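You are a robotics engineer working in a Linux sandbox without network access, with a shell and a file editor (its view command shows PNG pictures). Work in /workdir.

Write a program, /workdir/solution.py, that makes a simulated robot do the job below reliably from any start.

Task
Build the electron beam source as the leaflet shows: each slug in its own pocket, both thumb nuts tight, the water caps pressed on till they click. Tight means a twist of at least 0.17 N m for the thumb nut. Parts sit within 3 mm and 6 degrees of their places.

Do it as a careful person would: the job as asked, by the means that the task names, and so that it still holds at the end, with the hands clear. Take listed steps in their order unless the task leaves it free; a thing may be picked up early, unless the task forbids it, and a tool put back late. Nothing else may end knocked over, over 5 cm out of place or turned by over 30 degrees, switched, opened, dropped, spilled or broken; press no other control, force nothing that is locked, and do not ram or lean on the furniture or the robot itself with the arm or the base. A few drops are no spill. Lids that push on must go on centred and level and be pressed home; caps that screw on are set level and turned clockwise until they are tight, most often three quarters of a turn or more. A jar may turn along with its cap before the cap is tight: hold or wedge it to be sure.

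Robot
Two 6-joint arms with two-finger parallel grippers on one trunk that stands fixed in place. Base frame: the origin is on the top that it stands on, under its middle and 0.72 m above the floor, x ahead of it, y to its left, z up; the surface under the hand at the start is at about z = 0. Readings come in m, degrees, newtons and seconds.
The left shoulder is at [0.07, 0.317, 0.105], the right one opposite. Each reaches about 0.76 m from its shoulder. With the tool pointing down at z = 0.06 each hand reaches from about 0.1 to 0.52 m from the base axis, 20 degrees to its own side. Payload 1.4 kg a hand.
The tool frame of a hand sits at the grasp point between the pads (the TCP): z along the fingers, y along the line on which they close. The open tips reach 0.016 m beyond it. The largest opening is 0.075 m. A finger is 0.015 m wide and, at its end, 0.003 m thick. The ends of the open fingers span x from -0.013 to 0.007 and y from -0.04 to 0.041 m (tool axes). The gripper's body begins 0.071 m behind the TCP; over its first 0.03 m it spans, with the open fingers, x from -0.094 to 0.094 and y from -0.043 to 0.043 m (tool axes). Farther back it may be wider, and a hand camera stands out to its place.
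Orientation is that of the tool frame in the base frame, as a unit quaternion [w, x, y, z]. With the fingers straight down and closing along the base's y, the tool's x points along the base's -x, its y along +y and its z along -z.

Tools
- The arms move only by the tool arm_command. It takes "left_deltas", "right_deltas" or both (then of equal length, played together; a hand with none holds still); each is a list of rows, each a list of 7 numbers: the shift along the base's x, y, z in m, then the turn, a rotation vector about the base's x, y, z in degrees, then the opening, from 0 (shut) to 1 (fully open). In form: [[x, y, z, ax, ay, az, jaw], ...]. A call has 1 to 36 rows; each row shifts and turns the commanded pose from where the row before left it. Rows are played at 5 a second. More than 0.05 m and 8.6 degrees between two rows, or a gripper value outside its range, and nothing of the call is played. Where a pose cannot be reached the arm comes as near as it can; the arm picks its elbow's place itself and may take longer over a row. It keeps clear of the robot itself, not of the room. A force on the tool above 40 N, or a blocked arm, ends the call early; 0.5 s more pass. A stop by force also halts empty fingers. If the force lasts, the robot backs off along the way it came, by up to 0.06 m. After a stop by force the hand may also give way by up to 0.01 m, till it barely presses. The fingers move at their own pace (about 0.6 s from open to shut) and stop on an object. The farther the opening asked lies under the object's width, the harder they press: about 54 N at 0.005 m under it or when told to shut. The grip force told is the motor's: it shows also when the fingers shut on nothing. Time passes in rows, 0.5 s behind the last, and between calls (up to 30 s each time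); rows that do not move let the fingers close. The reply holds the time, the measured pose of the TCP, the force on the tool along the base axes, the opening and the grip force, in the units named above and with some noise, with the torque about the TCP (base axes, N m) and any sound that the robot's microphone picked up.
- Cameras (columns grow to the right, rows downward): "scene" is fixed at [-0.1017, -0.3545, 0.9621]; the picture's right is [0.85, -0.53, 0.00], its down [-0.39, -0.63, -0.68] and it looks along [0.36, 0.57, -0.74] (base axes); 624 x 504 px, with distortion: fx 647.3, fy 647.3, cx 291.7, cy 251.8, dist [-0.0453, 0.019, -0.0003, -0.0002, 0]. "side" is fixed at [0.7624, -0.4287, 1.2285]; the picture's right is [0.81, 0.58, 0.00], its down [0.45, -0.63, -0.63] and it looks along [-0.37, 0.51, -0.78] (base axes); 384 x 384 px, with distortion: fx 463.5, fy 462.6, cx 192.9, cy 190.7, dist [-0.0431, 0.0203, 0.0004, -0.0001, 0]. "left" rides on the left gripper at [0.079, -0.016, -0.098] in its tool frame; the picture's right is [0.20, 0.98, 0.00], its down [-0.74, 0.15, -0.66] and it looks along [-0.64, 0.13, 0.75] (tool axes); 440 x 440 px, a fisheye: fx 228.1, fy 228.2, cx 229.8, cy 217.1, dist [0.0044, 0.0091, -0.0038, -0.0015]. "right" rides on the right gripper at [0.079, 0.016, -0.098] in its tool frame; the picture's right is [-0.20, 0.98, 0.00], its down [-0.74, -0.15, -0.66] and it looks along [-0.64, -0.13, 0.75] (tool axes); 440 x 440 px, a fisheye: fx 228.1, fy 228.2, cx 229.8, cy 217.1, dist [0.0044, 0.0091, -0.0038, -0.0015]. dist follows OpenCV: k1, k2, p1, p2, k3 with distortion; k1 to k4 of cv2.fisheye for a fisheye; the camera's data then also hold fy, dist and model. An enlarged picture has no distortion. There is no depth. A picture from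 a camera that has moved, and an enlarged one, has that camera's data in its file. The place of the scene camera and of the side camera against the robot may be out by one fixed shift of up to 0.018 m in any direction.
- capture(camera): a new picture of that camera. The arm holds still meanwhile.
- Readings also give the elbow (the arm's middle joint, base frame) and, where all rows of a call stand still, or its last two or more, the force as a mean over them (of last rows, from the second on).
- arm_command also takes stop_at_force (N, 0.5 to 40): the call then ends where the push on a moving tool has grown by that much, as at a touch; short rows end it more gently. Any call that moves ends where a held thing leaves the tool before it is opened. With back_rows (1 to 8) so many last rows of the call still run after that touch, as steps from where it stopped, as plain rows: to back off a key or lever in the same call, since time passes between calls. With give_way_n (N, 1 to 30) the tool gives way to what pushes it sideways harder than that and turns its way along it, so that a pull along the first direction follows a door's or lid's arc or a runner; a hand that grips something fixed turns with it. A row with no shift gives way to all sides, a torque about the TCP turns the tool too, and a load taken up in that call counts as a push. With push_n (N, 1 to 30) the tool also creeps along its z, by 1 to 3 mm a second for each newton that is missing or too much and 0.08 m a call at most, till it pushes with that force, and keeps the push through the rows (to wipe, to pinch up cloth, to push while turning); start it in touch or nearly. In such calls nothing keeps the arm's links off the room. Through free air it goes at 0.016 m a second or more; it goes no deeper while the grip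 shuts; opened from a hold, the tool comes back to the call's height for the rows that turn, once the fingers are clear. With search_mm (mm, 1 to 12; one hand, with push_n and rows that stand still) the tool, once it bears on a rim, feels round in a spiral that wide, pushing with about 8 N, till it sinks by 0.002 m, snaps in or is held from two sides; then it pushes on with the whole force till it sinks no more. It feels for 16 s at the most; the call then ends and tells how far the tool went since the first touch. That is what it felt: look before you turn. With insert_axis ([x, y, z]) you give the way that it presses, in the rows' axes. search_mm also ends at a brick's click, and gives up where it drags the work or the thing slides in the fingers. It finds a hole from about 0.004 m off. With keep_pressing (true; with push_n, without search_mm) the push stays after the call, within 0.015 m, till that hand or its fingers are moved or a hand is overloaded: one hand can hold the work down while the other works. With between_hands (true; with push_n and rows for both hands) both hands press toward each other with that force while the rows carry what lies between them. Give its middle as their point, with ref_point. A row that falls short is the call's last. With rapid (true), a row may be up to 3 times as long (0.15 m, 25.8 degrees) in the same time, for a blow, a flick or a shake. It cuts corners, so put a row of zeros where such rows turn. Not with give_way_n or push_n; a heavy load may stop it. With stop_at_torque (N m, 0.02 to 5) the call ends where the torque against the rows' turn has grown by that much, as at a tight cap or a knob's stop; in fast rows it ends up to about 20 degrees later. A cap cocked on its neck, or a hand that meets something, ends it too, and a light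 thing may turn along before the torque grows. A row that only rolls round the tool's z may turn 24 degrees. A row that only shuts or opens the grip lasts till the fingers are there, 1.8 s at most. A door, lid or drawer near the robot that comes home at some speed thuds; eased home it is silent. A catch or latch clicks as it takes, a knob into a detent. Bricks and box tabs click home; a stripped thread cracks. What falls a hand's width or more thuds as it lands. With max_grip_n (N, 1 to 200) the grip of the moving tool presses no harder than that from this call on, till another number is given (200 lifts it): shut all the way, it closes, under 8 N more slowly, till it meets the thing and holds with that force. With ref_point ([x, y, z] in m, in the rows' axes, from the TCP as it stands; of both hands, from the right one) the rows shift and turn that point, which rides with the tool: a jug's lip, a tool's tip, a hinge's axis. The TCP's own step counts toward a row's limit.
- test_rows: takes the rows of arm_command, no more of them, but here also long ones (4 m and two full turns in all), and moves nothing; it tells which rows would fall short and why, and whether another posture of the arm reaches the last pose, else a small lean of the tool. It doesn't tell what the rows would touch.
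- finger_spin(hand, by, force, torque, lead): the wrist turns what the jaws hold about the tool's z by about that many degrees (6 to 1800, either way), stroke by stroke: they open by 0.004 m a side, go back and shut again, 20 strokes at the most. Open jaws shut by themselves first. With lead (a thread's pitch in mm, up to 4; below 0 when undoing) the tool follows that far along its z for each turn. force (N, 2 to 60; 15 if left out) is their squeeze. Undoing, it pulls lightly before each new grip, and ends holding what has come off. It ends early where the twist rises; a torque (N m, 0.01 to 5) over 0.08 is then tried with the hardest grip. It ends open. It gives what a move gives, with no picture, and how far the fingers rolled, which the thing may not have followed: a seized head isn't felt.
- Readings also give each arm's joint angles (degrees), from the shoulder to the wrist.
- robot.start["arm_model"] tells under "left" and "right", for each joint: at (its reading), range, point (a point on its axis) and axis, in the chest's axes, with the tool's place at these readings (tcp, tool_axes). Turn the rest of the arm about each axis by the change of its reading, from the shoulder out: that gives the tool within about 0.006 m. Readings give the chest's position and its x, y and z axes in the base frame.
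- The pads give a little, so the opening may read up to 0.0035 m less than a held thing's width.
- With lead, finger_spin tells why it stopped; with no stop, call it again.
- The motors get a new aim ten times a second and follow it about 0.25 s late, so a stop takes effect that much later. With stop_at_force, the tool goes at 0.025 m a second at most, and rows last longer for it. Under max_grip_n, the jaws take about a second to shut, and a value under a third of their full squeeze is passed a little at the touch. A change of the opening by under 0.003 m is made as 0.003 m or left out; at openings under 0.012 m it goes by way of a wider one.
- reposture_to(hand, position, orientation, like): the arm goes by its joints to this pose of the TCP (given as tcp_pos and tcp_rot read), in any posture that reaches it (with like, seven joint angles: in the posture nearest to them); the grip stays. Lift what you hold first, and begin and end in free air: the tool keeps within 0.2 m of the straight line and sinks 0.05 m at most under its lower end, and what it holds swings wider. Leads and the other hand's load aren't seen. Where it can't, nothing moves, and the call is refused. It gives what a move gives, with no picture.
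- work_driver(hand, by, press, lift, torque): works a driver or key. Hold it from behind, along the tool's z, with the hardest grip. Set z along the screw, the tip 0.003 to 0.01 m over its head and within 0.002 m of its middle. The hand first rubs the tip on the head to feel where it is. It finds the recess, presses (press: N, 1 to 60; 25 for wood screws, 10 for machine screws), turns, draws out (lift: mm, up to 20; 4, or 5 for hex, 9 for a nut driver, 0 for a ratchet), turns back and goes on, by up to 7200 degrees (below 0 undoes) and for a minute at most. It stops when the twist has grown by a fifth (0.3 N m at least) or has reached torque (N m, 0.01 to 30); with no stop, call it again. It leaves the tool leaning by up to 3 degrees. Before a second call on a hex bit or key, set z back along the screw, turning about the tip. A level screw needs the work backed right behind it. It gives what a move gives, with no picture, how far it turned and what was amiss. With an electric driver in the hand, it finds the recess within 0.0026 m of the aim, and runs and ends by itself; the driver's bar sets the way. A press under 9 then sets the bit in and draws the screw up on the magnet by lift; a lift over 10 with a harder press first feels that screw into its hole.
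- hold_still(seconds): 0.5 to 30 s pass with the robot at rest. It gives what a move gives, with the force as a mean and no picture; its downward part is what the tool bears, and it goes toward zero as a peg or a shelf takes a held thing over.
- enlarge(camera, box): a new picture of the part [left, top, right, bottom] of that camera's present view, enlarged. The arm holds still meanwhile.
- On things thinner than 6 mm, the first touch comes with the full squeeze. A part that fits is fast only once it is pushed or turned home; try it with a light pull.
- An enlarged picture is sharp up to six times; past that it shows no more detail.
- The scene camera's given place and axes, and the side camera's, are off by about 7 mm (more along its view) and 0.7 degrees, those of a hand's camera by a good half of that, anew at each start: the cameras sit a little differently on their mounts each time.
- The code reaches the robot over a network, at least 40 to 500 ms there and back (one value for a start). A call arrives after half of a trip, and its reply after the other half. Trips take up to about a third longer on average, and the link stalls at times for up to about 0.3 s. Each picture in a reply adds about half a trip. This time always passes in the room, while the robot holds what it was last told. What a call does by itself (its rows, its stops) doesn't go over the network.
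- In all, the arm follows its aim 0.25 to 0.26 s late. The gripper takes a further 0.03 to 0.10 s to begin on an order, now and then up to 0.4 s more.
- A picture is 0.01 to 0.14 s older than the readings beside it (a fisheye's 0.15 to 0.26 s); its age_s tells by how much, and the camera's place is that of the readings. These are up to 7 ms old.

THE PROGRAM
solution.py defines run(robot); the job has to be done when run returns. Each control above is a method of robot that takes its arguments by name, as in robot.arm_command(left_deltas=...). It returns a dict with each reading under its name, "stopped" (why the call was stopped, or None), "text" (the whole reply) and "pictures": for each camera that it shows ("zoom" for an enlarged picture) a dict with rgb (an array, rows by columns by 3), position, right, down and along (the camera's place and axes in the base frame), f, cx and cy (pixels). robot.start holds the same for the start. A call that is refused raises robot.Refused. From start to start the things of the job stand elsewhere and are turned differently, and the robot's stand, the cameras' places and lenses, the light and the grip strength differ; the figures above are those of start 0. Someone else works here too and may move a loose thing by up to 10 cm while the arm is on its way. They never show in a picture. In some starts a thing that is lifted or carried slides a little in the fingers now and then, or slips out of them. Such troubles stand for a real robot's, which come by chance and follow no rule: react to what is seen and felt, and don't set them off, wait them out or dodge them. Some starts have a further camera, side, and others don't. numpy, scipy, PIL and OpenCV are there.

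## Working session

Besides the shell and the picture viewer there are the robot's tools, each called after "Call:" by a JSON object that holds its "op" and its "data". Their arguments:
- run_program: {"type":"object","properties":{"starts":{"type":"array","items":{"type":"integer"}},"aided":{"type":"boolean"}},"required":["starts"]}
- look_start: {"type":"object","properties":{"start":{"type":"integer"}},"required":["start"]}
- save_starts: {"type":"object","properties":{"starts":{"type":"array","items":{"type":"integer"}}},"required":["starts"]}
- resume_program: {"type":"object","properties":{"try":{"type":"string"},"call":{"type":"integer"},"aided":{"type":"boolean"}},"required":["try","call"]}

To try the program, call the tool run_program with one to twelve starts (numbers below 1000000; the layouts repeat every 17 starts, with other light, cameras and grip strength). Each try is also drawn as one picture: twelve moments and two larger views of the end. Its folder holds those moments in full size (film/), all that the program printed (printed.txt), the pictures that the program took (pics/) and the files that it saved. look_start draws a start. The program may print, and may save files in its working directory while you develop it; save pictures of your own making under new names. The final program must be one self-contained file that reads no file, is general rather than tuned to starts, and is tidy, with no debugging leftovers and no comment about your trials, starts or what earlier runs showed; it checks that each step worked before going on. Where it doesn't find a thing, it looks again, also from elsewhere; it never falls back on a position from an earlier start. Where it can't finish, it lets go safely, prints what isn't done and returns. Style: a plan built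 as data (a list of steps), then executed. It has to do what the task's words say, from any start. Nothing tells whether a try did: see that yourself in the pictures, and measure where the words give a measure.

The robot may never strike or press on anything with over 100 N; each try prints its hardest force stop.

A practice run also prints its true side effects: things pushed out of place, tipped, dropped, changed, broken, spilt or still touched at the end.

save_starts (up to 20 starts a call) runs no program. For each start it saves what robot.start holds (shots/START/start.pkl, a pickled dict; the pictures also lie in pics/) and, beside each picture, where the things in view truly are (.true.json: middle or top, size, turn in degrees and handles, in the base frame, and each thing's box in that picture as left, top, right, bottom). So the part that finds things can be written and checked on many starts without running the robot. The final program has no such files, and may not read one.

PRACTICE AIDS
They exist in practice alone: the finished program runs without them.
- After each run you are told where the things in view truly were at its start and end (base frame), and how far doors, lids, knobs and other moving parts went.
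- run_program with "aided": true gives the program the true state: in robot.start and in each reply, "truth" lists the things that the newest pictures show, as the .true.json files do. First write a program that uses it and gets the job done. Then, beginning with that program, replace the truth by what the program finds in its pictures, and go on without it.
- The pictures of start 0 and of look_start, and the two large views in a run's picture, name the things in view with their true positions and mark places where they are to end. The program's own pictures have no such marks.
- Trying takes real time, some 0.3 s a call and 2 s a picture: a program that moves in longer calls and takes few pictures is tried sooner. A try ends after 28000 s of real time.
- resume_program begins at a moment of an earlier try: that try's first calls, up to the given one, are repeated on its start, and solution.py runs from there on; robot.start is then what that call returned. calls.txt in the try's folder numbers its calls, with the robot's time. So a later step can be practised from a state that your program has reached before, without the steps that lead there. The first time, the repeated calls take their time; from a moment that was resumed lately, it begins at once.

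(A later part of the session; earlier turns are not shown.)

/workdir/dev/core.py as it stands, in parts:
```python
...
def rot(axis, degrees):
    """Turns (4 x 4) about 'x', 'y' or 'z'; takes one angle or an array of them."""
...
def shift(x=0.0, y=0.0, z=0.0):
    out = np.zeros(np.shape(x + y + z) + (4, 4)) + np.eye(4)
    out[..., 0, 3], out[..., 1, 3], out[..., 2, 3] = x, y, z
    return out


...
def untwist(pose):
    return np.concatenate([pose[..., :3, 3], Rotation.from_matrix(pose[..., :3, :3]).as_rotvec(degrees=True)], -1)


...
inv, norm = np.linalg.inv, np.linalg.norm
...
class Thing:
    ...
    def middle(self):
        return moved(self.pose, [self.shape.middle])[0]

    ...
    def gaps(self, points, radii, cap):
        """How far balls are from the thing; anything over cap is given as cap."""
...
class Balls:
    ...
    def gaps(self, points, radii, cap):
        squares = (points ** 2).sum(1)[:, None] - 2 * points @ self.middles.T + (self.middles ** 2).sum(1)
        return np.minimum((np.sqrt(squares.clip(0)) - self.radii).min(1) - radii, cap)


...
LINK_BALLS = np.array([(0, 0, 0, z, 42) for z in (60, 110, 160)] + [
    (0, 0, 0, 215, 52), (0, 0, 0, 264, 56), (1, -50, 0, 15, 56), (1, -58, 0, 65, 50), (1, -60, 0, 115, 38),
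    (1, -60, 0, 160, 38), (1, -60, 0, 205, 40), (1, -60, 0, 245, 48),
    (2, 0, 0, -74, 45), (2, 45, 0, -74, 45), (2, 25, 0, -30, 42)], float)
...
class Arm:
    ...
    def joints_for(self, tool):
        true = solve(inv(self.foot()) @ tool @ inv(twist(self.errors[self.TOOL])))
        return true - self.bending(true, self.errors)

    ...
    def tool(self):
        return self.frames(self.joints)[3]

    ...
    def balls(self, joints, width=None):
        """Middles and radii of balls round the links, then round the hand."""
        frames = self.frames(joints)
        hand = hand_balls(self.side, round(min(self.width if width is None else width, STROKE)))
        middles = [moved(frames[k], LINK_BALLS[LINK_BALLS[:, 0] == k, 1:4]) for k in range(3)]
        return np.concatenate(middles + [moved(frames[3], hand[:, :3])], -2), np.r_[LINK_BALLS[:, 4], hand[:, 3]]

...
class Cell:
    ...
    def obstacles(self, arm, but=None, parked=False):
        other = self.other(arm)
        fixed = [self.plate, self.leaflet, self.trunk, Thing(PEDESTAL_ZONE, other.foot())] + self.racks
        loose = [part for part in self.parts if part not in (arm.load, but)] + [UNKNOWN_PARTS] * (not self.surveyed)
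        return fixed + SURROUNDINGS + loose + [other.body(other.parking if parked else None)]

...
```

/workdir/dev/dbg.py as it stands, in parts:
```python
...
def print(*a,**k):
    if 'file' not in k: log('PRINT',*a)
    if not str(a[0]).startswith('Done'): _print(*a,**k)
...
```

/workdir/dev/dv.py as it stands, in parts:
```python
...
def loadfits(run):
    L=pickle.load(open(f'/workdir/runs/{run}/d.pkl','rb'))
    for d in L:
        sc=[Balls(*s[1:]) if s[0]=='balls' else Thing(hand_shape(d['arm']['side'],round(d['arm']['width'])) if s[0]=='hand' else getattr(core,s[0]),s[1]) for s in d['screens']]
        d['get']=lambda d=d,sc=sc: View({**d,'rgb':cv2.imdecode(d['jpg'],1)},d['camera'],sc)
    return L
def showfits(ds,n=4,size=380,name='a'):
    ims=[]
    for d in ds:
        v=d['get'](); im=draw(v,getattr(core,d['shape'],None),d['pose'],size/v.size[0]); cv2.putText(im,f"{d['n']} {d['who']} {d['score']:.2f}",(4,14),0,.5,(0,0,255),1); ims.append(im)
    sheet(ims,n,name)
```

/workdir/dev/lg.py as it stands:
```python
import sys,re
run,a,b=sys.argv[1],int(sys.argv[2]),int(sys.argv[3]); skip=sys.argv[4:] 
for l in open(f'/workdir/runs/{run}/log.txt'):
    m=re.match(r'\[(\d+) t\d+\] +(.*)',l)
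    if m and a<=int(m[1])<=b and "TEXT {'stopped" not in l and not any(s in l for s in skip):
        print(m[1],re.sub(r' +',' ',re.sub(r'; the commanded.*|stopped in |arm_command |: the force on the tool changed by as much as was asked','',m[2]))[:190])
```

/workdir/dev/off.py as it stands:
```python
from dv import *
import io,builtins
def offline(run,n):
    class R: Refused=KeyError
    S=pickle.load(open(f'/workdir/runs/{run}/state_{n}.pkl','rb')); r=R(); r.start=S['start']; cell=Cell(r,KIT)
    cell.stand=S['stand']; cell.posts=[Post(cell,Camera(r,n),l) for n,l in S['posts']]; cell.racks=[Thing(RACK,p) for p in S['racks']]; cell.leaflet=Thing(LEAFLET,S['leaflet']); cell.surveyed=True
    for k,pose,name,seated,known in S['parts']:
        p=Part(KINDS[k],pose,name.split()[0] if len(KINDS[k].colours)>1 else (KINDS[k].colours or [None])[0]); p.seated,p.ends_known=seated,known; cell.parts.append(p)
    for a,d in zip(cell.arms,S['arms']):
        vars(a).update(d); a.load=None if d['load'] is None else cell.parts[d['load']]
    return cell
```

```bash
cd /workdir/dev; grep -n "STATE 1[34]" ../runs/033_start32/log.txt; a=$(grep "STATE 13" ../runs/033_start32/log.txt | awk '{print $5}'); python lg.py 033_start32 $a $((a+150)) STATE | cut -c1-200 | head -75
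```

```text
240:[540 t817] STATE 13 540
296:[641 t1018] STATE 14 641
540 fit locate INSULATOR 0.89 w0.79 sh0.86 e107 [-0. -0. 0.3 0.2 0.2 0. ] at [-93. -26. 12.3]
540 LOCATE insulator True [-0. 0. 0.3 0.2 -0.2 0. ]
540 LEG emitter right cost 18 hold 0 from [ 26.8 -389.3 0. ] to [-93. 0. 30.] j [-10. 25. 98. 58. 1. 9.] [62. 34. 77. 70. 0. 29.]
542 fit confirm EMITTER 0.90 w0.88 sh1.00 e200 [-3.9 -1. -1.9 -0.2 0.6 -0.1] at [ 22.9 -390.4 -1.9]
544 fit confirm EMITTER 0.81 w0.78 sh1.00 e155 [ 0.4 1.8 -1.3 -0.3 0.2 0.4] at [ 24.6 -388.7 -1.6]
550 TAKE emitter 21.3 51.9
552 fit look_at_plate PLATE 0.69 w0.68 sh0.50 e299 [-1.3 2.4 0.9 0.3 0. 0.3] at [-1.3 2.4 0.9]
553 fit inspect_load EMITTER 0.81 w0.80 sh0.71 e112 [ 0.4 -0.1 0.2 0.3 1.3 -0.2] at [-91.7 -0.4 72.7]
560 fit look_at_plate PLATE 0.69 w0.68 sh0.49 e290 [ 2. -0.5 1. 0.1 -0.2 -0.2] at [ 2. -0.5 1. ]
561 fit inspect_load EMITTER 0.80 w0.78 sh0.71 e105 [ 0. 0.1 -0.1 0.1 -0.1 -0.1] at [-93.4 -0.5 59. ]
568 STOP row 7 (right hand)
569 STOP row 3 (right hand)
569 LOWER emitter 13.0 -0.7
570 TEXT {'the right tool went since the first touch': [-0.0003, -0.0002, -0.0001]} the right tool went since the first touch: [-0.0003, -0.0002, -0.0001]
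570 FEEL_IN emitter 12.5
570 PRINT Trouble: the emitter stops at +13 mm from its seat
573 fit inspect_load EMITTER 0.81 w0.80 sh0.72 e110 [ 0. -0.4 0.4 -1.5 0. 0.2] at [-94.9 -3.6 87. ]
573 LEG emitter right cost 35 hold 2 from [0. 0. 0.] to [-93. 0. 30.] j [ -0. -214. 186. 209. 0. 1.] [62. 32. 80. 67. -0. 29.]
575 fit look_at_plate PLATE 0.71 w0.69 sh0.50 e329 [ 0.6 0.9 0.6 0.2 -0.1 -0.1] at [0.6 0.9 0.6]
576 fit inspect_load EMITTER 0.82 w0.82 sh0.72 e116 [-0. -0. 0.2 0.1 0. 0. ] at [-93.6 -1.6 72. ]
581 fit look_at_plate PLATE 0.68 w0.68 sh0.47 e270 [-0.8 1.5 0.1 0.2 0.1 0.2] at [-0.8 1.5 0.1]
582 fit inspect_load EMITTER 0.82 w0.82 sh0.72 e116 [-0. 0.1 -0.1 0.1 0.2 0. ] at [-92.2 -1. 59.2]
589 STOP row 6 (right hand)
590 STOP row 3 (right hand)
590 LOWER emitter 13.4 -1.6
591 TEXT {'the right tool went since the first touch': [0.0, -0.0002, -0.0001]} the right tool went since the first touch: [0.0, -0.0002, -0.0001]
591 FEEL_IN emitter 13.1
591 PRINT Trouble: the emitter stops at +13 mm from its seat
594 fit inspect_load EMITTER 0.84 w0.83 sh0.72 e122 [ 0. -0.3 0.4 -1.6 -0.2 -0.1] at [-95.2 -3.1 88.3]
594 LEG emitter right cost 53 hold 3 from [0. 0. 0.] to [-93. 0. 30.] j [ -0. -214. 186. 209. 0. 1.] [62. 31. 82. 65. 1. 29.]
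596 fit look_at_plate PLATE 0.70 w0.67 sh0.49 e307 [ 1.2 0.8 1.2 0.3 -0.2 -0.1] at [1.2 0.8 1.2]
597 fit inspect_load EMITTER 0.84 w0.83 sh0.72 e121 [ 0. 0.1 -0.2 0.1 0. -0. ] at [-95. -2.1 69.1]
604 fit look_at_plate PLATE 0.71 w0.69 sh0.46 e299 [ 0.3 0.5 0.2 0.1 -0. -0. ] at [0.3 0.5 0.2]
605 fit inspect_load EMITTER 0.84 w0.83 sh0.72 e121 [ 0. 0.1 -0.1 0. 0. -0.1] at [-93.1 -0.7 58.7]
612 STOP row 7 (right hand)
613 STOP row 3 (right hand)
613 LOWER emitter 12.8 -1.0
614 TEXT {'the right tool went since the first touch': [0.0002, -0.0002, -0.0002]} the right tool went since the first touch: [0.0002, -0.0002, -0.0002]
614 FEEL_IN emitter 12.3
614 PRINT Trouble: the emitter stops at +12 mm from its seat
617 fit inspect_load EMITTER 0.83 w0.82 sh0.72 e117 [-0. -0.2 0.3 -1.2 -0. 0. ] at [-92.3 -4. 87.8]
617 LEG emitter right cost 71 hold 4 from [0. 0. 0.] to [-93. 0. 30.] j [ -0. -214. 186. 209. 0. 1.] [61. 30. 83. 63. 1. 29.]
619 fit look_at_plate PLATE 0.68 w0.67 sh0.49 e283 [-0.5 2.6 0.7 0.3 -0. 0.3] at [-0.5 2.6 0.7]
620 fit inspect_load EMITTER 0.83 w0.81 sh0.72 e120 [ 0.1 0.1 -0.1 0.1 -0.1 0.1] at [-91.4 -2. 71.8]
626 fit look_at_plate PLATE 0.71 w0.68 sh0.45 e296 [ 0.5 -0.1 0.5 0. -0.1 -0.1] at [ 0.5 -0.1 0.5]
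627 fit inspect_load EMITTER 0.84 w0.83 sh0.72 e122 [-0. 0. -0. -0. 0.2 -0. ] at [-93.3 -0.3 58.4]
634 STOP row 3 (right hand)
635 STOP row 2 (right hand)
635 LOWER emitter 25.9 -1.6
636 TEXT {'the right tool went since the first touch': [0.0015, 0.0016, -0.0251]} the right tool went since the first touch: [0.0015, 0.0016, -0.0251]
636 FEEL_IN emitter 0.4
640 fit look_at_plate PLATE 0.68 w0.66 sh0.54 e295 [ 0.8 0.7 0.6 0.2 -0.1 -0.1] at [0.8 0.7 0.6]
641 fit locate EMITTER 0.82 w0.80 sh0.81 e129 [ 0.8 -0.1 0.4 0.1 1. -0.1] at [-92.2 -0.1 30.4]
641 LOCATE emitter True [-0.1 -0.8 0.4 1. -0.1 -0.1]
641 LEG nut right cost 17 hold 0 from [ 4.1 -326. 0. ] to [-93. 26. 50.1] j [ 0. 19. 106. 55. 0. 7.] [ 54. 30. 79. 71. 0. -83.]
643 fit confirm NUT 0.81 w0.80 sh1.00 e89 [-3.4 -0.3 -0.8 -0.5 0. 4.8] at [ 0.7 -326.3 -0.8]
645 fit confirm NUT 0.91 w0.86 sh1.00 e107 [ 0.9 1.4 -1.3 0. 0.6 3.3] at [ 2.1 -324.7 -1.4]
653 TAKE nut 23.4 51.6
655 fit look_at_plate PLATE 0.75 w0.73 sh0.43 e332 [-1.3 1.4 0.8 0.3 0.3 0.1] at [-1.3 1.4 0.8]
656 fit inspect_load NUT 0.88 w0.85 sh0.65 e65 [ 0.1 -1. -0.6 -0.3 0.1 -0. ] at [-92.6 23.6 70.6]
663 fit look_at_plate PLATE 0.76 w0.73 sh0.35 e281 [-0.1 0.5 0.7 0.1 -0. 0. ] at [-0.1 0.5 0.7]
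664 fit inspect_load NUT 0.91 w0.89 sh0.66 e71 [ 0.1 -0.1 -0.3 0.1 0.1 0. ] at [-93.3 24.6 58.8]
671 LOWER nut 0.6 -0.2
675 fit look_at_plate PLATE 0.75 w0.73 sh0.38 e298 [-0. 0.2 0.3 0. 0. 0.1] at [-0. 0.2 0.3]
676 fit locate NUT 0.88 w0.85 sh0.98 e99 [ 0.4 -0.3 -0.3 0. 0.2 0.1] at [-92.6 25.7 49.8]
676 LOCATE nut True [ 0.5 -0.1 -0.3 -0.1 0.2 0.1]
679 fit look_at_plate PLATE 0.78 w0.77 sh0.52 e468 [-1.2 -0.6 -0.3 -0.1 0.1 -0.2] at [-1.2 -0.6 -0.3]
680 fit locate NUT 0.91 w0.89 sh0.97 e107 [ 0.1 0.5 -0.5 -0. 0.6 -0.1] at [-92.9 26.5 49.6]
680 LOCATE nut True [-0.2 0.5 -0.5 -0.3 0.5 -0.1]
686 STROKE 0.01 23.1 [-93.5 25.6 71. ]
690 STROKE 0.08 23.4 [-94. 25.5 70.2]
```

```bash
cd /workdir/dev; cat > t31.py <<'E'
from dv import *
L=loadfits('033_start32')
ds=[d for d in L if d['n'] in (553,561,573,582,594,605,627,641) and d['shape']=='EMITTER']
for d in ds:
    a=d['arm']; print(d['n'],'held',untwist(inv(a['tool'])@d['pose']@rot('x',180)),'world',untwist(rot('z',-90)@d['pose'])[3:],round(a['width'],1))
showfits(ds,4,400)
E
python t31.py
```

```text
553 held [  -0.53   -0.41   17.99   -0.13   -1.94 -179.88] world [ 1.18  0.   -0.01] 21.3
561 held [  -0.6    -0.43   18.11   -0.05   -1.74 -179.8 ] world [0.11 0.13 0.2 ] 21.3
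573 held [ -0.25  -0.44  17.73   2.42   1.83 179.97] world [0.19 1.13 1.02] 21.3
582 held [ -0.32  -0.37  17.62   2.22   2.22 179.92] world [ 0.3   0.21 -0.28] 21.3
594 held [ -0.    -0.4   17.2    4.79   1.9  179.92] world [-0.18  1.53  0.87] 21.3
605 held [  -0.21   -0.47   17.56   -4.56   -1.93 -179.87] world [ 0.22 -0.09 -0.16] 21.3
627 held [  -0.07   -0.48   17.4    -6.29   -2.08 -179.87] world [ 0.67  0.32 -0.07] 21.3
641 held [   8.27    8.17   52.07   -6.78   -3.1  -179.3 ] world [ 1.04 -0.09 -0.06] 31.5
```

View /workdir/pics/a.png

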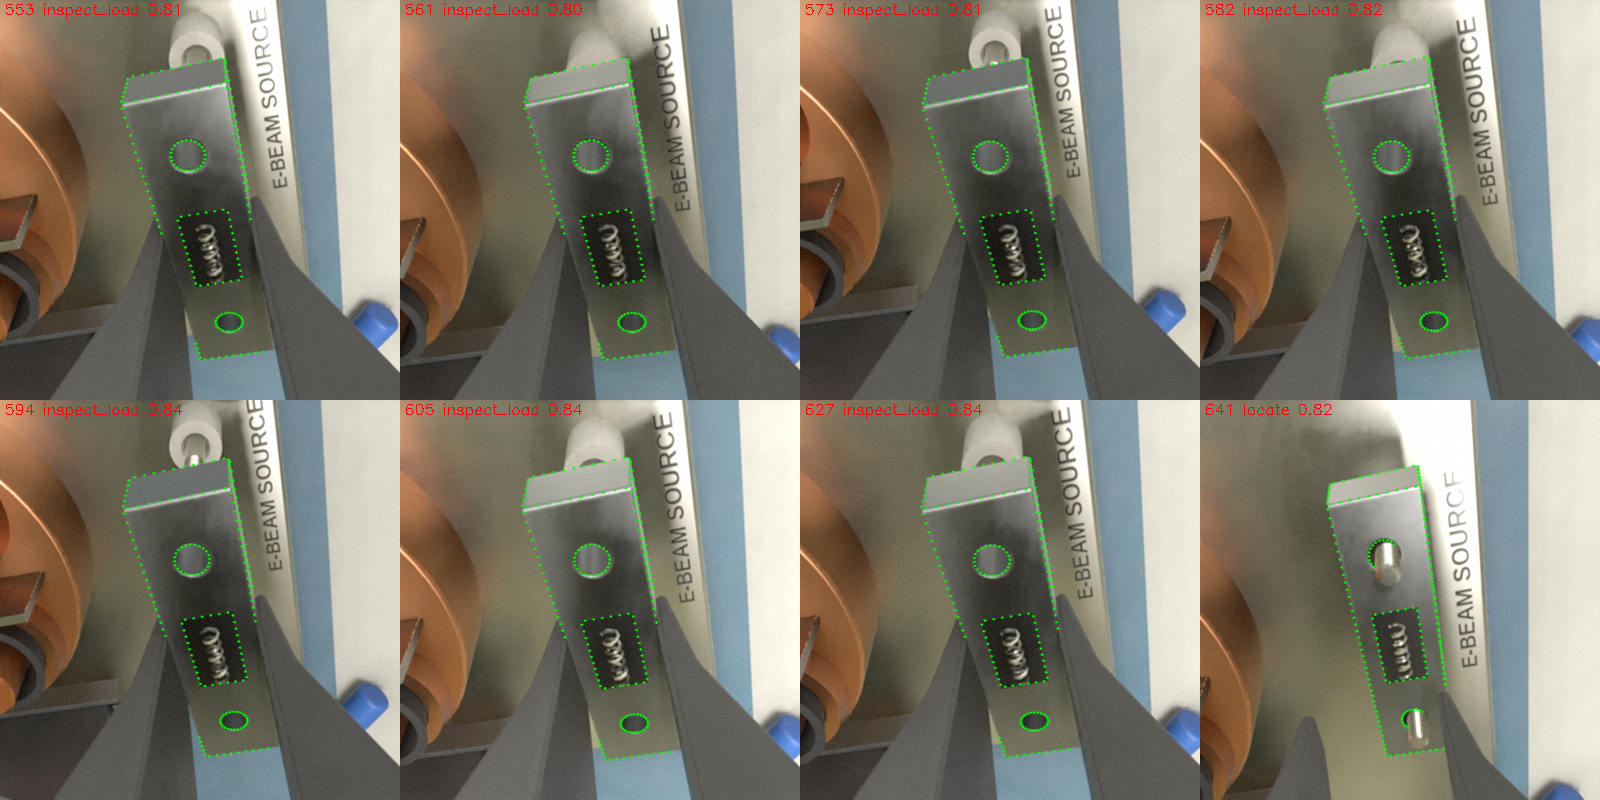

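```bash
cd /workdir/runs; for r in 022_* 027_* 033_*; do echo -n "$r: "; grep -E "(LOWER|FEEL_IN) emitter" $r/log.txt | awk '{printf "%s %s; ",$3,$5}'; grep -E "LEG emitter" $r/log.txt | tail -1 | sed 's/.*LEG emitter//; s/from.*\] \[/[/' ; done; grep -E "^\[570 " 033_start32/log.txt | cut -c1-420
```

```text
022_start1: 022_start10: LOWER 12.3; FEEL_IN 0.9;  left cost 16 hold 0 [-48.  -8. 129.  60.  -1. -42.]
022_start11: 022_start12: LOWER 0.7;  right cost 18 hold 0 [ 54.  16. 104.  61.   1.  37.]
022_start2: LOWER 0.8;  right cost 24 hold 0 [ 56.  15. 105.  59.  -0.  37.]
022_start3: 022_start4: 022_start5: LOWER 1.0;  right cost 17 hold 0 [61. 22. 94. 60. -0. 28.]
022_start6: LOWER 0.3;  right cost 19 hold 0 [ 67.  18. 100.  60.  -1.  20.]
022_start7: LOWER 12.0; FEEL_IN 0.0;  left cost 25 hold 20 [-16. -15. 134.  56. -20. -69.]
022_start8: LOWER 0.9;  right cost 16 hold 0 [ 55.  16. 104.  60.   0.  39.]
022_start9: LOWER 0.2;  left cost 27 hold 0 [-31.  -7. 129.  59.  -3. -59.]
027_start13: LOWER 0.5;  right cost 16 hold 0 [ 59.  12. 110.  62.   1.  28.]
027_start14: 027_start15: LOWER 0.9;  right cost 18 hold 0 [62. 34. 77. 70.  0. 29.]
027_start16: LOWER 1.3;  right cost 17 hold 0 [61. 33. 79. 68.  3. 26.]
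027_start17: LOWER 11.3; FEEL_IN 0.6;  left cost 28 hold 0 [ 21. -13. 134.  59.  -2.  68.]
027_start20: 027_start21: LOWER 12.4; FEEL_IN 0.7;  left cost 17 hold 0 [-32.  -7. 129.  58.   0. -56.]
027_start23: 027_start28: 033_start31: LOWER 0.1; LOWER -0.1;  left cost 20 hold 0 [ 20. -14. 134.  58.   1.  67.]
033_start32: LOWER 13.0; FEEL_IN 12.5; LOWER 13.4; FEEL_IN 13.1; LOWER 12.8; FEEL_IN 12.3; LOWER 25.9; FEEL_IN 0.4;  right cost 71 hold 4 [61. 30. 83. 63.  1. 29.]
033_start33: LOWER 13.2; FEEL_IN 1.3;  right cost 17 hold 0 [61. 33. 79. 68.  3. 26.]
033_start34: LOWER 12.0; FEEL_IN -0.1;  left cost 28 hold 0 [ 21. -12. 133.  59.  -2.  68.]
033_start37: LOWER 0.8;  right cost 20 hold 0 [ 56.  14. 105.  58.  -0.  36.]
033_start38: LOWER 0.2;  left cost 17 hold 0 [-32.  -7. 129.  59.   0. -56.]
033_start40: LOWER 13.0; FEEL_IN 1.1;  right cost 19 hold 0 [ 67.  19. 100.  60.  -1.  21.]
033_start45: LOWER 13.1; FEEL_IN 1.3;  right cost 30 hold 10 [ 70.  14. 108.  69.  -1.  17.]
[570 t881] TEXT {'the right tool went since the first touch': [-0.0003, -0.0002, -0.0001]} the right tool went since the first touch: [-0.0003, -0.0002, -0.0001]
[570 t881] FEEL_IN emitter 12.5
[570 t881] PRINT Trouble: the emitter stops at +13 mm from its seat
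[570 t881] STATE recover 570
```

```bash
cd /workdir/dev; grep -E "STATE" ../runs/033_start32/log.txt | tail -14 | tr '\n' ' '; n=$(grep "was blocked" ../runs/033_start32/log.txt | head -1 | sed 's/\[\([0-9]*\).*/\1/'); echo; python lg.py 033_start32 $((n-14)) $((n+40)) STATE | cut -c1-200 | head -40
```

```text
[502 t762] STATE 12 502 [540 t817] STATE 13 540 [570 t881] STATE recover 570 [591 t922] STATE recover 591 [614 t969] STATE recover 614 [641 t1018] STATE 14 641 [676 t1069] STATE 15 676 [800 t1308] STATE 16 800 [802 t1319] STATE recover 802 [819 t1346] STATE recover 819 [838 t1375] STATE recover 838 [872 t1420] STATE 17 872 [988 t1648] STATE 18 988 [1030 t1731] STATE 19 1030 
796 PULL_TIGHT True 0.05 [-0.04, 0.02, 0.04, 0.03, 0.04, 0.04, 0.03, -0.03, 0.03, 0.06, 0.12, 0.21, 0.27, 0.31, 0.31, 0.4, 0.39] 23.4 []
799 fit look_at_plate PLATE 0.77 w0.75 sh0.44 e359 [-0.8 -1.4 0.9 -0.1 0.1 -0.4] at [-0.8 -1.4 0.9]
800 fit locate NUT 0.91 w0.87 sh0.97 e106 [ 0.2 -0.5 0.1 -0.2 0.3 0.3] at [-92.8 25.5 44.1]
800 LOCATE nut True [ 0.2 -0.5 0.1 -0.2 0.3 0.3]
800 LEG nut right cost 57 hold 20 from [-202.5 -333.7 0. ] to [-205. -115. 0.] j [-43. -12. 147. 63. 11. -29.] [ 48. 14. 121. 60. 15. -45.]
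802 STOP row 7 (right hand): the arm was blocked (arm near the robot's body)
802 TEXT {} right hand out of reach, approached as far as the arm can: row 7 (row 7: the arm would meet the robot's body; short by 0.004 m and 1.0 degrees) | stops so far: 1
802 PRINT Trouble: the right arm did not get there: row 7 (right hand): the arm was blocked (arm near the robot's body)
805 LEG nut right cost 58 hold 30 from [-202.5 -333.7 0. ] to [ 20. -370. 0.] j [-29. 6. 138. 67. 8. -13.] [ 16. 14. 125. 43. -30. 90.]
807 fit confirm NUT 0.90 w0.88 sh1.00 e115 [-4.8 1.6 0.1 -0.1 0.5 10.2] at [-207.3 -332.1 0.1]
809 fit confirm NUT 0.84 w0.79 sh1.00 e98 [-0.3 -0.1 0. 0.1 0.3 -3.2] at [-206.7 -332.4 0. ]
819 STOP row 6 (right hand): the held thing left the tool
819 PRINT Trouble: the right arm did not get there: row 6 (right hand): the held thing left the tool
819 PRINT LOST nut [-206.6 -332.1 56.5]
822 TEXT {} right hand out of reach, approached as far as the arm can: row 4 (row 4: joint 4 at its end (1 is at the shoulder); short by 0.004 m and 0.0 degrees) | stops so far: 1
825 fit detect NUT 0.91 w0.91 sh0.85 e101 [-0.3 0. 0. -0.3 0.4 1.6] at [-196.1 -322.6 0. ]
827 fit tell_ends NUT 0.80 w0.72 sh1.00 e90 [ 1.7 -1.7 -0.1 0.1 0.1 0.2] at [-194.4 -324.3 -0.1]
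827 fit tell_ends NUT 0.61 w0.55 sh1.00 e46 [ 1.8 -1.8 0.6 0. -0.1 -1. ] at [-194.3 -324.4 13.6]
828 fit confirm NUT 0.80 w0.71 sh1.00 e89 [-0. -0. -0. 0. 0.1 1.9] at [-194.4 -324.4 -0. ]
828 LEG nut right cost 36 hold 10 from [-194.4 -324.4 -0. ] to [-93. -26. 50.1] j [-23. -18. 147. 61. 5. -29.] [68. 26. 87. 72. -9. 68.]
830 fit confirm NUT 0.86 w0.83 sh1.00 e103 [-1.6 1.6 -0.4 -0.5 0.1 8.4] at [-195.9 -322.8 -0.4]
832 fit confirm NUT 0.89 w0.87 sh1.00 e110 [ 0.8 -0.7 -0.5 -0.4 0.3 0.1] at [-195. -323.1 -0.6]
837 TAKE nut 23.8 52.4
838 STOP row 11 (right hand): the held thing left the tool
838 PRINT Trouble: the right arm did not get there: row 11 (right hand): the held thing left the tool
838 PRINT LOST nut [-121.6 -295.5 77.6]
```

```bash
cd /workdir/runs; for k in insulator liner slug cross pole nut cap; do echo -n "$k: "; cat 027_*/log.txt 033_*/log.txt | grep -E "(LOWER|FEEL_IN) [a-z ]*$k" | awk '{v=($3=="LOWER")?$(NF-1):$NF; if ($3=="FEEL_IN") printf "->%s ",v; else if (v>2.5) printf "| %s ",v; else n++} END {print "  (straight in:",n,")"}'; done
```

```text
insulator:   (straight in: 28 )
liner:   (straight in: 70 )
slug: | 3.4 | 4.6   (straight in: 64 )
cross:   (straight in: 15 )
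pole: | 3.4 | 4.4 | 2.9 | 3.6 | 5.5 | 3.6 | 4.5 | 3.6   (straight in: 36 )
nut:   (straight in: 27 )
cap: | 2.8 | 15.4 ->1.1 | 16.5 ->-27.6 | 16.0 ->14.5 | 16.4 ->14.2 | 16.1 ->13.3 | 16.2 ->14.5 | 18.1 ->14.0 | 16.0 ->14.1 | 17.3 ->14.6 | 3.5 | 17.7 ->-26.2 | 16.7 ->14.0 | 17.7 ->14.5 | 17.1 ->14.7 | 16.3 ->14.4 | 16.3 ->14.6 | 15.7 ->13.7 | 17.0 ->14.7 | 17.1 ->14.4 | 3.8 | 14.8 ->0.1   (straight in: 28 )
```

```bash
cd /workdir/dev; for r in 33 37 40; do echo == $r; n=$(grep "not click" ../runs/033_start$r/log.txt | head -1 | sed 's/\[\([0-9]*\).*/\1/'); python lg.py 033_start$r $((n-32)) $((n+50)) STATE look_at_plate "fit confirm" "STOP row" "fit locate"| cut -c1-150 | awk '/PUSH/{printf "%s/%s%s ",$3,$4,($6=="None"?"":" "$6);next}{print}' | head -24; done
```

```text
== 33
834 TAKE blue cap 16.3 57.4
837 fit inspect_load CAP 0.93 w0.90 sh0.42 e33 [-0.4 0.4 -0.4 0.8 -0.3 -0.1] at [100.6 37.5 72.7]
845 fit inspect_load CAP 0.89 w0.83 sh0.42 e30 [-0.1 -0.1 -0.2 -0. 0.1 0. ] at [99.9 35.5 61.1]
848 LOWER blue cap 1.5 0.3
1.8/-0.3 2.7/-0.7 4.3/-0.9 6.2/-1.2 8.5/-1.5 12.0/-1.6 16.6/-2.4 19.4/-2.6 21.2/-2.7 24.3/-2.7 26.7/-2.6 28.1/-3.6 28.4/-5.0 30.4/-6.0 865 PRINT Trouble: the blue cap does not click
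868 LEG blue cap left cost 21 hold 20 from [100. 35. 39.8] to [100. 35. 39.8] j [-32. 31. 78. 50. 1. 4.] [-32. 31. 78. 50. 1. 4.]
879 TAKE blue cap 16.3 58.8
882 fit inspect_load CAP 0.96 w0.93 sh0.51 e43 [ 0.9 0.2 0.9 -0.1 0.7 0.4] at [98.1 36.6 71.1]
887 fit inspect_load CAP 0.95 w0.92 sh0.51 e42 [ 0.1 -0. -0.1 0.2 0.4 -0. ] at [100.5 36.2 60.2]
894 STOP row 3 (left hand)
895 STOP row 3 (left hand)
895 LOWER blue cap 14.8 -0.2
896 STOP row 5 (left hand): it sank and bears again, or is held from two sides
896 TEXT {'the left tool went since the first touch': [0.0023, -0.0015, -0.0147]} the left tool went since the first touch: [0.0023, -0.0015, -0.0147]
896 FEEL_IN blue cap 0.1
7.9/-0.1 11.0/-0.9 14.4/-1.6 15.8/-2.1 901 TEXT {'heard': 'snap'} heard: snap
18.7/-3.4 snap 906 LOCATE blue cap True [ 0.9 0.1 -0.3 0.3 -1. -0.1]
909 fit tell_ends CAP 0.91 w0.87 sh1.00 e74 [-2.4 -1.3 -0.5 0.2 0. 0. ] at [ -68.4 -363.1 8.3]
909 fit tell_ends CAP 0.90 w0.89 sh1.00 e123 [-2.4 -2.2 -0.3 -0.2 -0. -0.1] at [ -70. -341.9 8.5]
910 LEG red cap right cost 54 hold 79 from [ -69.9 -341.8 8.8] to [ -25. -178.9 8.8] j [-27. 3. 128. 54. 12. -61.] [ 10. 5. 127. 47. 14. -103.]
== 37
873 fit inspect_load CAP 0.95 w0.92 sh0.43 e35 [-0.7 -0. 0.3 0.2 -0.4 0.2] at [ 99.9 -32.7 73.7]
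881 fit inspect_load CAP 0.97 w0.95 sh0.43 e36 [-0. 0. -0. 0.1 0.1 -0. ] at [102.4 -35.5 63.5]
888 LOWER red cap -0.2 2.7
889 TEXT {'the right forearm leant on something, up to 4 N': ''} the right forearm leant on something, up to 4 N
4.3/-0.5 4.1/-1.0 891 TEXT {'the right forearm leant on something, up to 6 N': ''} the right forearm leant on something, up to 6 N
5.7/-1.2 7.3/-1.9 8.7/-2.5 9.4/-2.9 11.6/-3.0 12.0/-3.3 13.0/-3.8 14.2/-4.1 15.6/-4.4 15.1/-4.8 16.2/-5.0 18.3/-5.4 905 PRINT Trouble: the red cap does not click
908 LEG red cap right cost 18 hold 10 from [100. -35. 39.8] to [100. -35. 39.8] j [27. 35. 71. 62. 0. 5.] [27. 35. 71. 62. 0. 5.]
919 TAKE red cap 16.2 58.7
922 fit inspect_load CAP 0.98 w0.98 sh0.53 e46 [ 0.4 -0.5 0.2 1.2 -1.1 -0.3] at [101.2 -36.8 73.2]
929 fit inspect_load CAP 0.97 w0.97 sh0.53 e45 [ 0.1 0. -0. 0.1 -0.2 -0. ] at [ 99.9 -35.3 61.7]
935 LOWER red cap 0.6 5.3
7.3/0.1 11.4/-0.9 13.9/-1.3 15.4/-1.7 20.9/-2.6 941 TEXT {'heard': 'snap'} heard: snap
21.9/-3.7 snap 946 LOCATE red cap True [ 0. 0.1 -0.6 -0.1 0.2 0. ]
946 PRINT all done
== 40
836 TAKE blue cap 16.5 53.0
839 fit inspect_load CAP 0.98 w0.97 sh0.45 e39 [-0.6 0.2 0.5 0.2 -0.5 -0.2] at [100.3 34.2 74.8]
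847 fit inspect_load CAP 0.95 w0.93 sh0.45 e37 [-0. 0. 0. 0.1 0. 0. ] at [101.7 34.9 62. ]
851 STOP row 7 (left hand)
852 LOWER blue cap -0.3 1.1
3.2/-0.7 4.1/-0.8 5.5/-1.4 6.7/-1.7 6.0/-2.2 12.4/-2.7 16.3/-3.2 20.0/-3.6 24.6/-4.0 26.2/-5.8 28.4/-7.4 31.7/-7.9 867 PRINT Trouble: the blue cap does not click
870 LEG blue cap left cost 21 hold 10 from [100. 35. 39.8] to [100. 35. 39.8] j [-41. 39. 64. 65. -1. -3.] [-41. 39. 64. 65. -1. -3.]
884 TAKE blue cap 16.5 53.2
887 fit inspect_load CAP 0.98 w0.98 sh0.53 e47 [ 0.4 0.6 0.2 -0.2 -0.2 0. ] at [97.4 34.7 70.9]
893 fit inspect_load CAP 0.98 w0.98 sh0.53 e47 [ 0.1 -0.1 -0.2 0.3 0.3 -0. ] at [100.1 35.2 60.9]
900 STOP row 7 (left hand)
901 STOP row 3 (left hand)
901 LOWER blue cap 1.2 0.0
2.8/0.0 10.0/-0.3 12.8/-0.8 905 TEXT {'heard': 'snap'} heard: snap
14.0/-2.2 snap 910 LOCATE blue cap True [ 0.6 -0.1 -0.2 0.2 -1.2 -0.1]
913 fit tell_ends CAP 0.62 w0.57 sh1.00 e38 [ 0.7 -1.1 -0.2 -0. -0.6 -0.6] at [ -68.1 -432.5 8.6]
913 fit tell_ends CAP 0.91 w0.89 sh1.00 e75 [ 0.2 -0.9 -0.5 0. 0.3 0.1] at [ -46.6 -434.1 8.3]
914 LEG red cap right cost 62 hold 79 from [ -46.3 -434.4 8.8] to [-92.2 192.8 8.8] j [-41. -4. 132. 43. 6. 33.] [ 74. 49. 57. 63. -6. -31.]
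```

```bash
cd /workdir/runs; grep -E "TEXT" 02[2-9]_*/log.txt 03[0-3]_*/log.txt | grep -v -E "since the first touch|heard|out of reach" | sed -E 's/\/log.txt:\[([0-9]+) t[0-9]+\] TEXT/ \1/; s/\{.*\} //' | grep -v -E "^[^ ]+ [0-9]+ +stops so far[^|]*$" | cut -c1-150 | head -30; echo; grep -c "leant" 033_*/log.txt; grep -E "^\[(8[4-7][0-9]) " 033_start37/log.txt | grep LEG | cut -c1-220; for r in 027_* 033_*; do echo -n "$r: "; grep -E "FEEL_IN [a-z]* cap" $r/log.txt | wc -l; done | grep -v ": 0"
```

```text
022_start1 103 
022_start1 132 
022_start1 159 
022_start1 186 
022_start1 244 
022_start1 271 
022_start1 337 
022_start1 381 
022_start1 398 
022_start10 140 
022_start10 170 
022_start10 200 
022_start10 227 
022_start10 256 
022_start10 289 
022_start10 323 
022_start10 354 
022_start10 415 
022_start10 443 
022_start10 474 
022_start10 505 
022_start10 533 
022_start10 560 
022_start10 709 
022_start10 898 
022_start10 940 
022_start11 6 head pan, tilt: [3.2, 57.0]
022_start11 8 head pan, tilt: [3.2, 57.0]
022_start11 10 head pan, tilt: [3.2, 57.0]
022_start11 12 head pan, tilt: [3.2, 57.0]

033_start31/log.txt:0
033_start32/log.txt:0
033_start33/log.txt:0
033_start34/log.txt:0
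033_start37/log.txt:2
033_start38/log.txt:0
033_start40/log.txt:0
033_start45/log.txt:0
[855 t1232] LEG red cap right cost 50 hold 52 from [ -45.8 -116.7    8.8] to [100.  -35.   39.8] j [ 11. -21. 150.  21.  26.  41.] [  4.  44.  81.  67.  50. -71.]
027_start13: 1
027_start15: 8
027_start16: 9
033_start33: 1
```

```bash
cd /workdir/runs; grep -h -o -E "'[^']*(leant|touch(ed|es)|bump|hit|struck)[^']*'" 0[23]*/log.txt | sort | uniq -c; grep -l "leant" 0[23]*/log.txt; cd ../dev; grep STATE ../runs/033_start37/log.txt | tail -3; cat > t32.py <<'E'
from off import *
cell=offline('033_start37',905); arm=cell.arms[1]; print(arm.joints,arm.tool[:3,3],[a.errors[a.FOOT] for a in cell.arms])
L=loadfits('033_start37'); d=[d for d in L if d['n']==881][0]
for j in (d['arm']['joints'],arm.joints):
    m,r=arm.balls(j,17)
    for t in cell.obstacles(arm)+[None]:
        g=m[:,2]-r if t is None else t.gaps(m,r,25)
        if g.min()<12: k=g.argmin(); print(getattr(t,'name',None) or (t is None and 'bench') or type(t).__name__+str(getattr(t,'middle','')),g.min().round(1),k,m[k],r[k])
    print('links',m[:len(LINK_BALLS)].round().tolist()[-6:])
print([(p.name,p.middle.round().tolist()) for p in cell.parts if not p.seated],cell.racks[0].pose[:3,3],untwist(cell.leaflet.pose))
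showfits([d for d in L if d['n'] in(873,881)],2,500)
E
python t32.py; ls ../runs/033_start37/film
```

```text
      2 'the left forearm leant on something, up to 6 N'
      1 'the right forearm leant on something, up to 4 N'
      1 'the right forearm leant on something, up to 6 N'
022_start9/log.txt
033_start37/log.txt
[804 t1152] STATE 18 804
[852 t1224] STATE 19 852
[905 t1303] STATE recover 905
[  4.31  42.28  78.45  71.22  49.85 -71.08] [101.83 -43.68  84.49] [array([-17.69,  18.27,  -2.92]), array([-17.4 ,  17.57,  -3.29])]
Thing[ 0.    0.   28.45] 7.4 24 [ 93.28 -44.87  65.64] 2.0
red cap 2.8 24 [ 93.28 -44.87  65.64] 2.0
links [[88.0, -201.0, 265.0], [126.0, -198.0, 241.0], [161.0, -196.0, 221.0], [143.0, -197.0, 149.0], [187.0, -195.0, 138.0], [178.0, -195.0, 186.0]]
Thing[ 0.    0.   28.45] 9.9 25 [111.14 -38.45  68.33] 2.0
red cap 5.0 25 [111.14 -38.45  68.33] 2.0
links [[87.0, -200.0, 266.0], [126.0, -197.0, 243.0], [160.0, -195.0, 223.0], [142.0, -196.0, 151.0], [186.0, -193.0, 140.0], [177.0, -194.0, 188.0]]
[('red cap', [100.0, -35.0, 51.0])] [ 110.42 -215.27    0.  ] [191.47   6.92   0.     0.     0.    -2.44]
00_0s.png
01_47s.png
02_103s.png
03_148s.png
04_217s.png
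05_312s.png
06_481s.png
07_659s.png
08_811s.png
09_948s.png
10_1167s.png
11_1359s.png
```

```bash
cd /workdir/dev; n=$(grep "leant" ../runs/022_start9/log.txt | head -1 | sed 's/\[\([0-9]*\).*/\1/'); python lg.py 022_start9 $((n-35)) $((n+6)) "fit look" | cut -c1-190 | tail -22; cat > t33.py <<'E'
from off import *
L=loadfits('033_start37'); ds=[d for d in L if 870<=d['n']<=910]
print([(d['n'],d['who'],d['shape']) for d in ds])
cell=offline('033_start37',905); arm=cell.arms[1]; d=[d for d in L if d['n']==881][0]
j=arm.joints_for(shift(z=-24)@d['arm']['tool']); m,r=arm.balls(j,17); print(j)
for k in np.flatnonzero(r>11): print(k,m[k].round(),r[k],round(cell.leaflet.gaps(m[k:k+1],r[k:k+1],200)[0]),end=' | ')
showfits([d for d in ds if d['n']<883],2,600)
E
python t33.py
```

```text
462 TEXT {'head pan, tilt': [24.3, 57.9]} head pan, tilt: [24.3, 57.9]
463 TEXT {'head pan, tilt': [24.3, 57.9]} head pan, tilt: [24.3, 57.9]
464 TEXT {'head pan, tilt': [24.3, 57.9]} head pan, tilt: [24.3, 57.9]
465 TEXT {'head pan, tilt': [24.3, 57.9]} head pan, tilt: [24.3, 57.9]
466 fit confirm EMITTER 0.80 sh1.00 [-1.4 -2.5 3.5 0. -0.2 -0.3] at [-285. -342.8 3.5]
467 TEXT {'head pan, tilt': [24.3, 57.9]} head pan, tilt: [24.3, 57.9]
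468 fit confirm EMITTER 0.77 sh1.00 [ 0.2 -0.2 1.7 0.1 -0.9 0.1] at [-284.8 -342.4 2. ]
469 TEXT {'head pan, tilt': [24.3, 57.9]} head pan, tilt: [24.3, 57.9]
470 TEXT {'head pan, tilt': [24.3, 57.9]} head pan, tilt: [24.3, 57.9]
471 TEXT {'head pan, tilt': [24.3, 57.9]} head pan, tilt: [24.3, 57.9]
472 TEXT {'head pan, tilt': [24.3, 57.9]} head pan, tilt: [24.3, 57.9]
473 TEXT {'head pan, tilt': [24.3, 57.9]} head pan, tilt: [24.3, 57.9]
474 TEXT {'head pan, tilt': [24.3, 57.9]} head pan, tilt: [24.3, 57.9]
475 TEXT {'head pan, tilt': [24.3, 57.9]} head pan, tilt: [24.3, 57.9]
476 TEXT {'head pan, tilt': [24.3, 57.9]} head pan, tilt: [24.3, 57.9]
477 TEXT {'the left forearm leant on something, up to 6 N': '', 'head pan, tilt': [24.3, 57.9]} the left forearm leant on something, up to 6 N | head pan, tilt: [24.3, 57.9]
477 TAKE emitter 21.6 50.6
478 TEXT {'the left forearm leant on something, up to 6 N': '', 'head pan, tilt': [24.3, 57.9]} the left forearm leant on something, up to 6 N | head pan, tilt: [24.3, 57.9]
480 fit inspect_load EMITTER 0.79 sh0.76 [ 0.3 0.9 1.4 0.6 1.9 -0.3] at [-93. -7. 73.7]
481 TEXT {'head pan, tilt': [24.3, 57.9]} head pan, tilt: [24.3, 57.9]
482 TEXT {'head pan, tilt': [24.3, 57.9]} head pan, tilt: [24.3, 57.9]
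483 TEXT {'head pan, tilt': [24.3, 57.9]} head pan, tilt: [24.3, 57.9]
[(872, 'look_at_plate', 'PLATE'), (873, 'inspect_load', 'CAP'), (880, 'look_at_plate', 'PLATE'), (881, 'inspect_load', 'CAP'), (910, 'confirm', 'CAP')]
[  4.13  44.4   80.7   65.87  49.82 -71.01]
0 [-216. -220.  145.] 42.0 200 | 1 [-181. -218.  180.] 42.0 200 | 2 [-146. -216.  216.] 42.0 200 | 3 [-108. -213.  255.] 52.0 200 | 4 [ -74. -211.  290.] 56.0 200 | 5 [ -33. -209.  322.] 56.0 200 | 6 [  13. -206.  300.] 50.0 200 | 7 [  55. -203.  273.] 38.0 200 | 8 [  91. -201.  247.] 38.0 162 | 9 [ 128. -199.  221.] 40.0 116 | 10 [ 161. -196.  198.] 48.0 68 | 11 [ 144. -198.  126.] 45.0 49 | 12 [ 188. -195.  116.] 45.0 6 | 13 [ 178. -195.  163.] 42.0 41 | 84 [ 105. -120.   39.] 11.5 76 | 85 [ 143. -110.   39.] 11.5 43 | 86 [ 103. -112.   50.] 11.5 84 | 87 [ 141. -102.   50.] 11.5 51 | 88 [ 100. -104.   61.] 11.5 92 | 89 [139. -94.  61.] 11.5 59 | 90 [ 98. -96.  71.] 11.5 99 | 91 [137. -85.  72.] 11.5 66 | 92 [ 96. -87.  82.] 11.5 107 | 93 [134. -77.  82.] 11.5 74 | 94 [ 108. -141.   33.] 13.5 67 | 95 [ 151. -130.   33.] 13.5 31 | 96 [ 105. -131.   47.] 13.5 77 | 97 [ 148. -120.   47.] 13.5 41 | 98 [ 103. -120.   61.] 13.5 87 | 99 [ 145. -109.   61.] 13.5 51 | 100 [ 100. -110.   75.] 13.5 97 | 101 [142. -98.  75.] 13.5 61 | 102 [ 97. -99.  89.] 13.5 107 | 103 [139. -88.  89.] 13.5 71 | 104 [ 103. -160.   49.] 20.0 73 | 105 [ 134. -152.   49.] 20.0 47 | 106 [ 165. -144.   50.] 20.0 20 | 107 [  97. -141.   74.] 20.0 91 | 108 [ 128. -133.   74.] 20.0 65 | 109 [ 159. -124.   75.] 20.0 38 | 110 [  92. -120.  101.] 20.0 110 | 111 [ 123. -112.  101.] 20.0 83 | 112 [ 154. -104.  101.] 20.0 57 | 113 [ 160. -138.   40.] 16.0 24 | 114 [ 105. -153.   39.] 16.0 71 | 115 [ 154. -117.   68.] 16.0 44 | 116 [  99. -131.   67.]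 16.0 91 | 117 [148. -95.  96.] 16.0 64 | 118 [  93. -110.   96.] 16.0 111 | 119 [ 135. -158.   95.] 38.0 50 | 120 [ 142. -185.  117.] 38.0 54 | 121 [ 138. -168.   65.] 22.0 48 | 122 [128. -71. 193.] 24.0 123 | 123 [130. -94. 170.] 12.0 120 | 124 [ 131. -109.  156.] 12.0 112 | 125 [ 133. -123.  143.] 12.0 103 | 126 [ 134. -137.  129.] 12.0 95 | 
```

View /workdir/runs/033_start37/film.png

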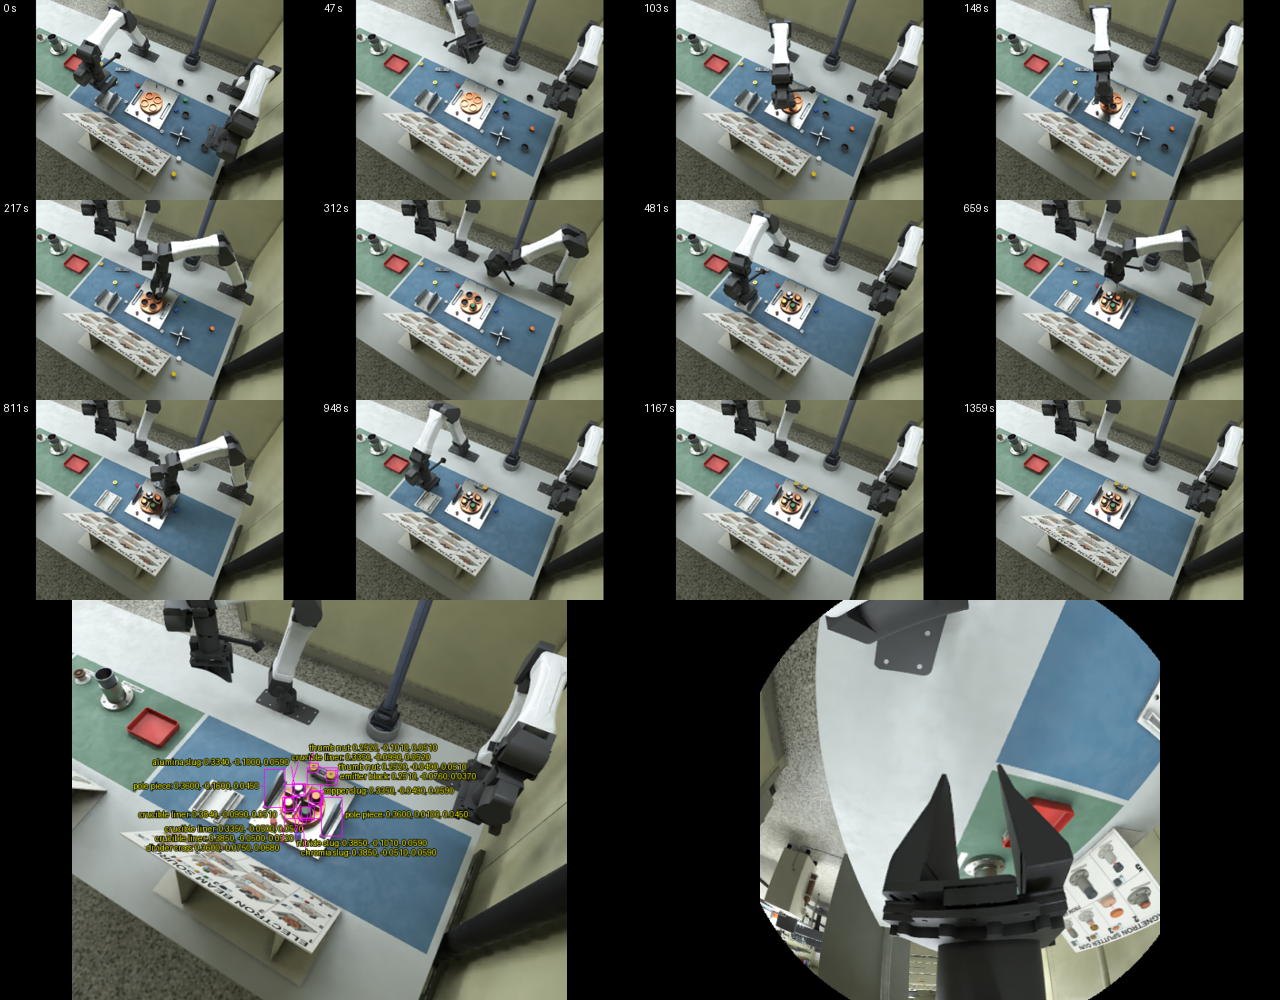

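```bash
cd /workdir/runs; for r in 022_* 027_start13 033_*; do awk -v r=$r '/LEG (red|blue) cap/{for(i=1;i<=NF;i++) if($i=="hold") h=$(i+1); c=$4; a=$6} /PUSH/{f=$4; g=$5; s=$7; n++; if(s=="snap"){printf "%s %s h%s click %s/%s; ",c,a,h,f,g}} /not click/{printf "%s %s h%s NO %s/%s; ",c,a,h,f,g} END{if(n) print " <-",r}' $r/log.txt; done
```

```text
blue left h58 click 17.6/-1.8;  <- 022_start10
blue left h52 NO 12.0/-5.3; blue right h20 click 13.5/-2.0; red right h52 click 21.4/-5.3;  <- 022_start12
blue left h58 click 18.5/-3.3; red right h52 click 15.8/-5.7;  <- 022_start2
blue left h58 click 17.1/-2.7; red right h58 click 21.4/-5.4;  <- 022_start5
blue left h58 NO 27.8/-6.1; blue left h10 click 20.9/-4.0;  <- 022_start6
blue left h58 click 11.6/-1.0; red right h58 click 13.6/-2.6;  <- 022_start7
blue left h58 click 16.6/-3.0; red right h58 click 14.7/-2.4;  <- 022_start8
blue left h58 click 19.9/-2.9; red right h58 click 17.1/-3.7;  <- 022_start9
blue left h58 click 19.9/-3.5; red right h45 click 13.2/-3.4;  <- 027_start13
blue left h58 click 18.7/-2.7; red left h58 click 22.0/-3.3;  <- 033_start31
blue left h58 click 16.2/-2.2; red right h58 click 16.1/-3.0;  <- 033_start32
blue left h58 NO 30.4/-6.0; blue left h20 click 18.7/-3.4; red right h58 click 16.3/-2.7;  <- 033_start33
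blue left h58 click 14.9/-1.8; red left h58 click 20.7/-3.6;  <- 033_start34
blue right h58 click 15.0/-2.5; red right h52 NO 18.3/-5.4; red right h10 click 21.9/-3.7;  <- 033_start37
blue left h52 click 13.5/-3.1; red right h58 click 18.6/-3.6;  <- 033_start38
blue left h58 NO 31.7/-7.9; blue left h10 click 14.0/-2.2; red left h58 click 10.4/-1.5;  <- 033_start40
blue left h58 click 16.1/-3.0; red right h58 click 21.7/-5.3;  <- 033_start45
```

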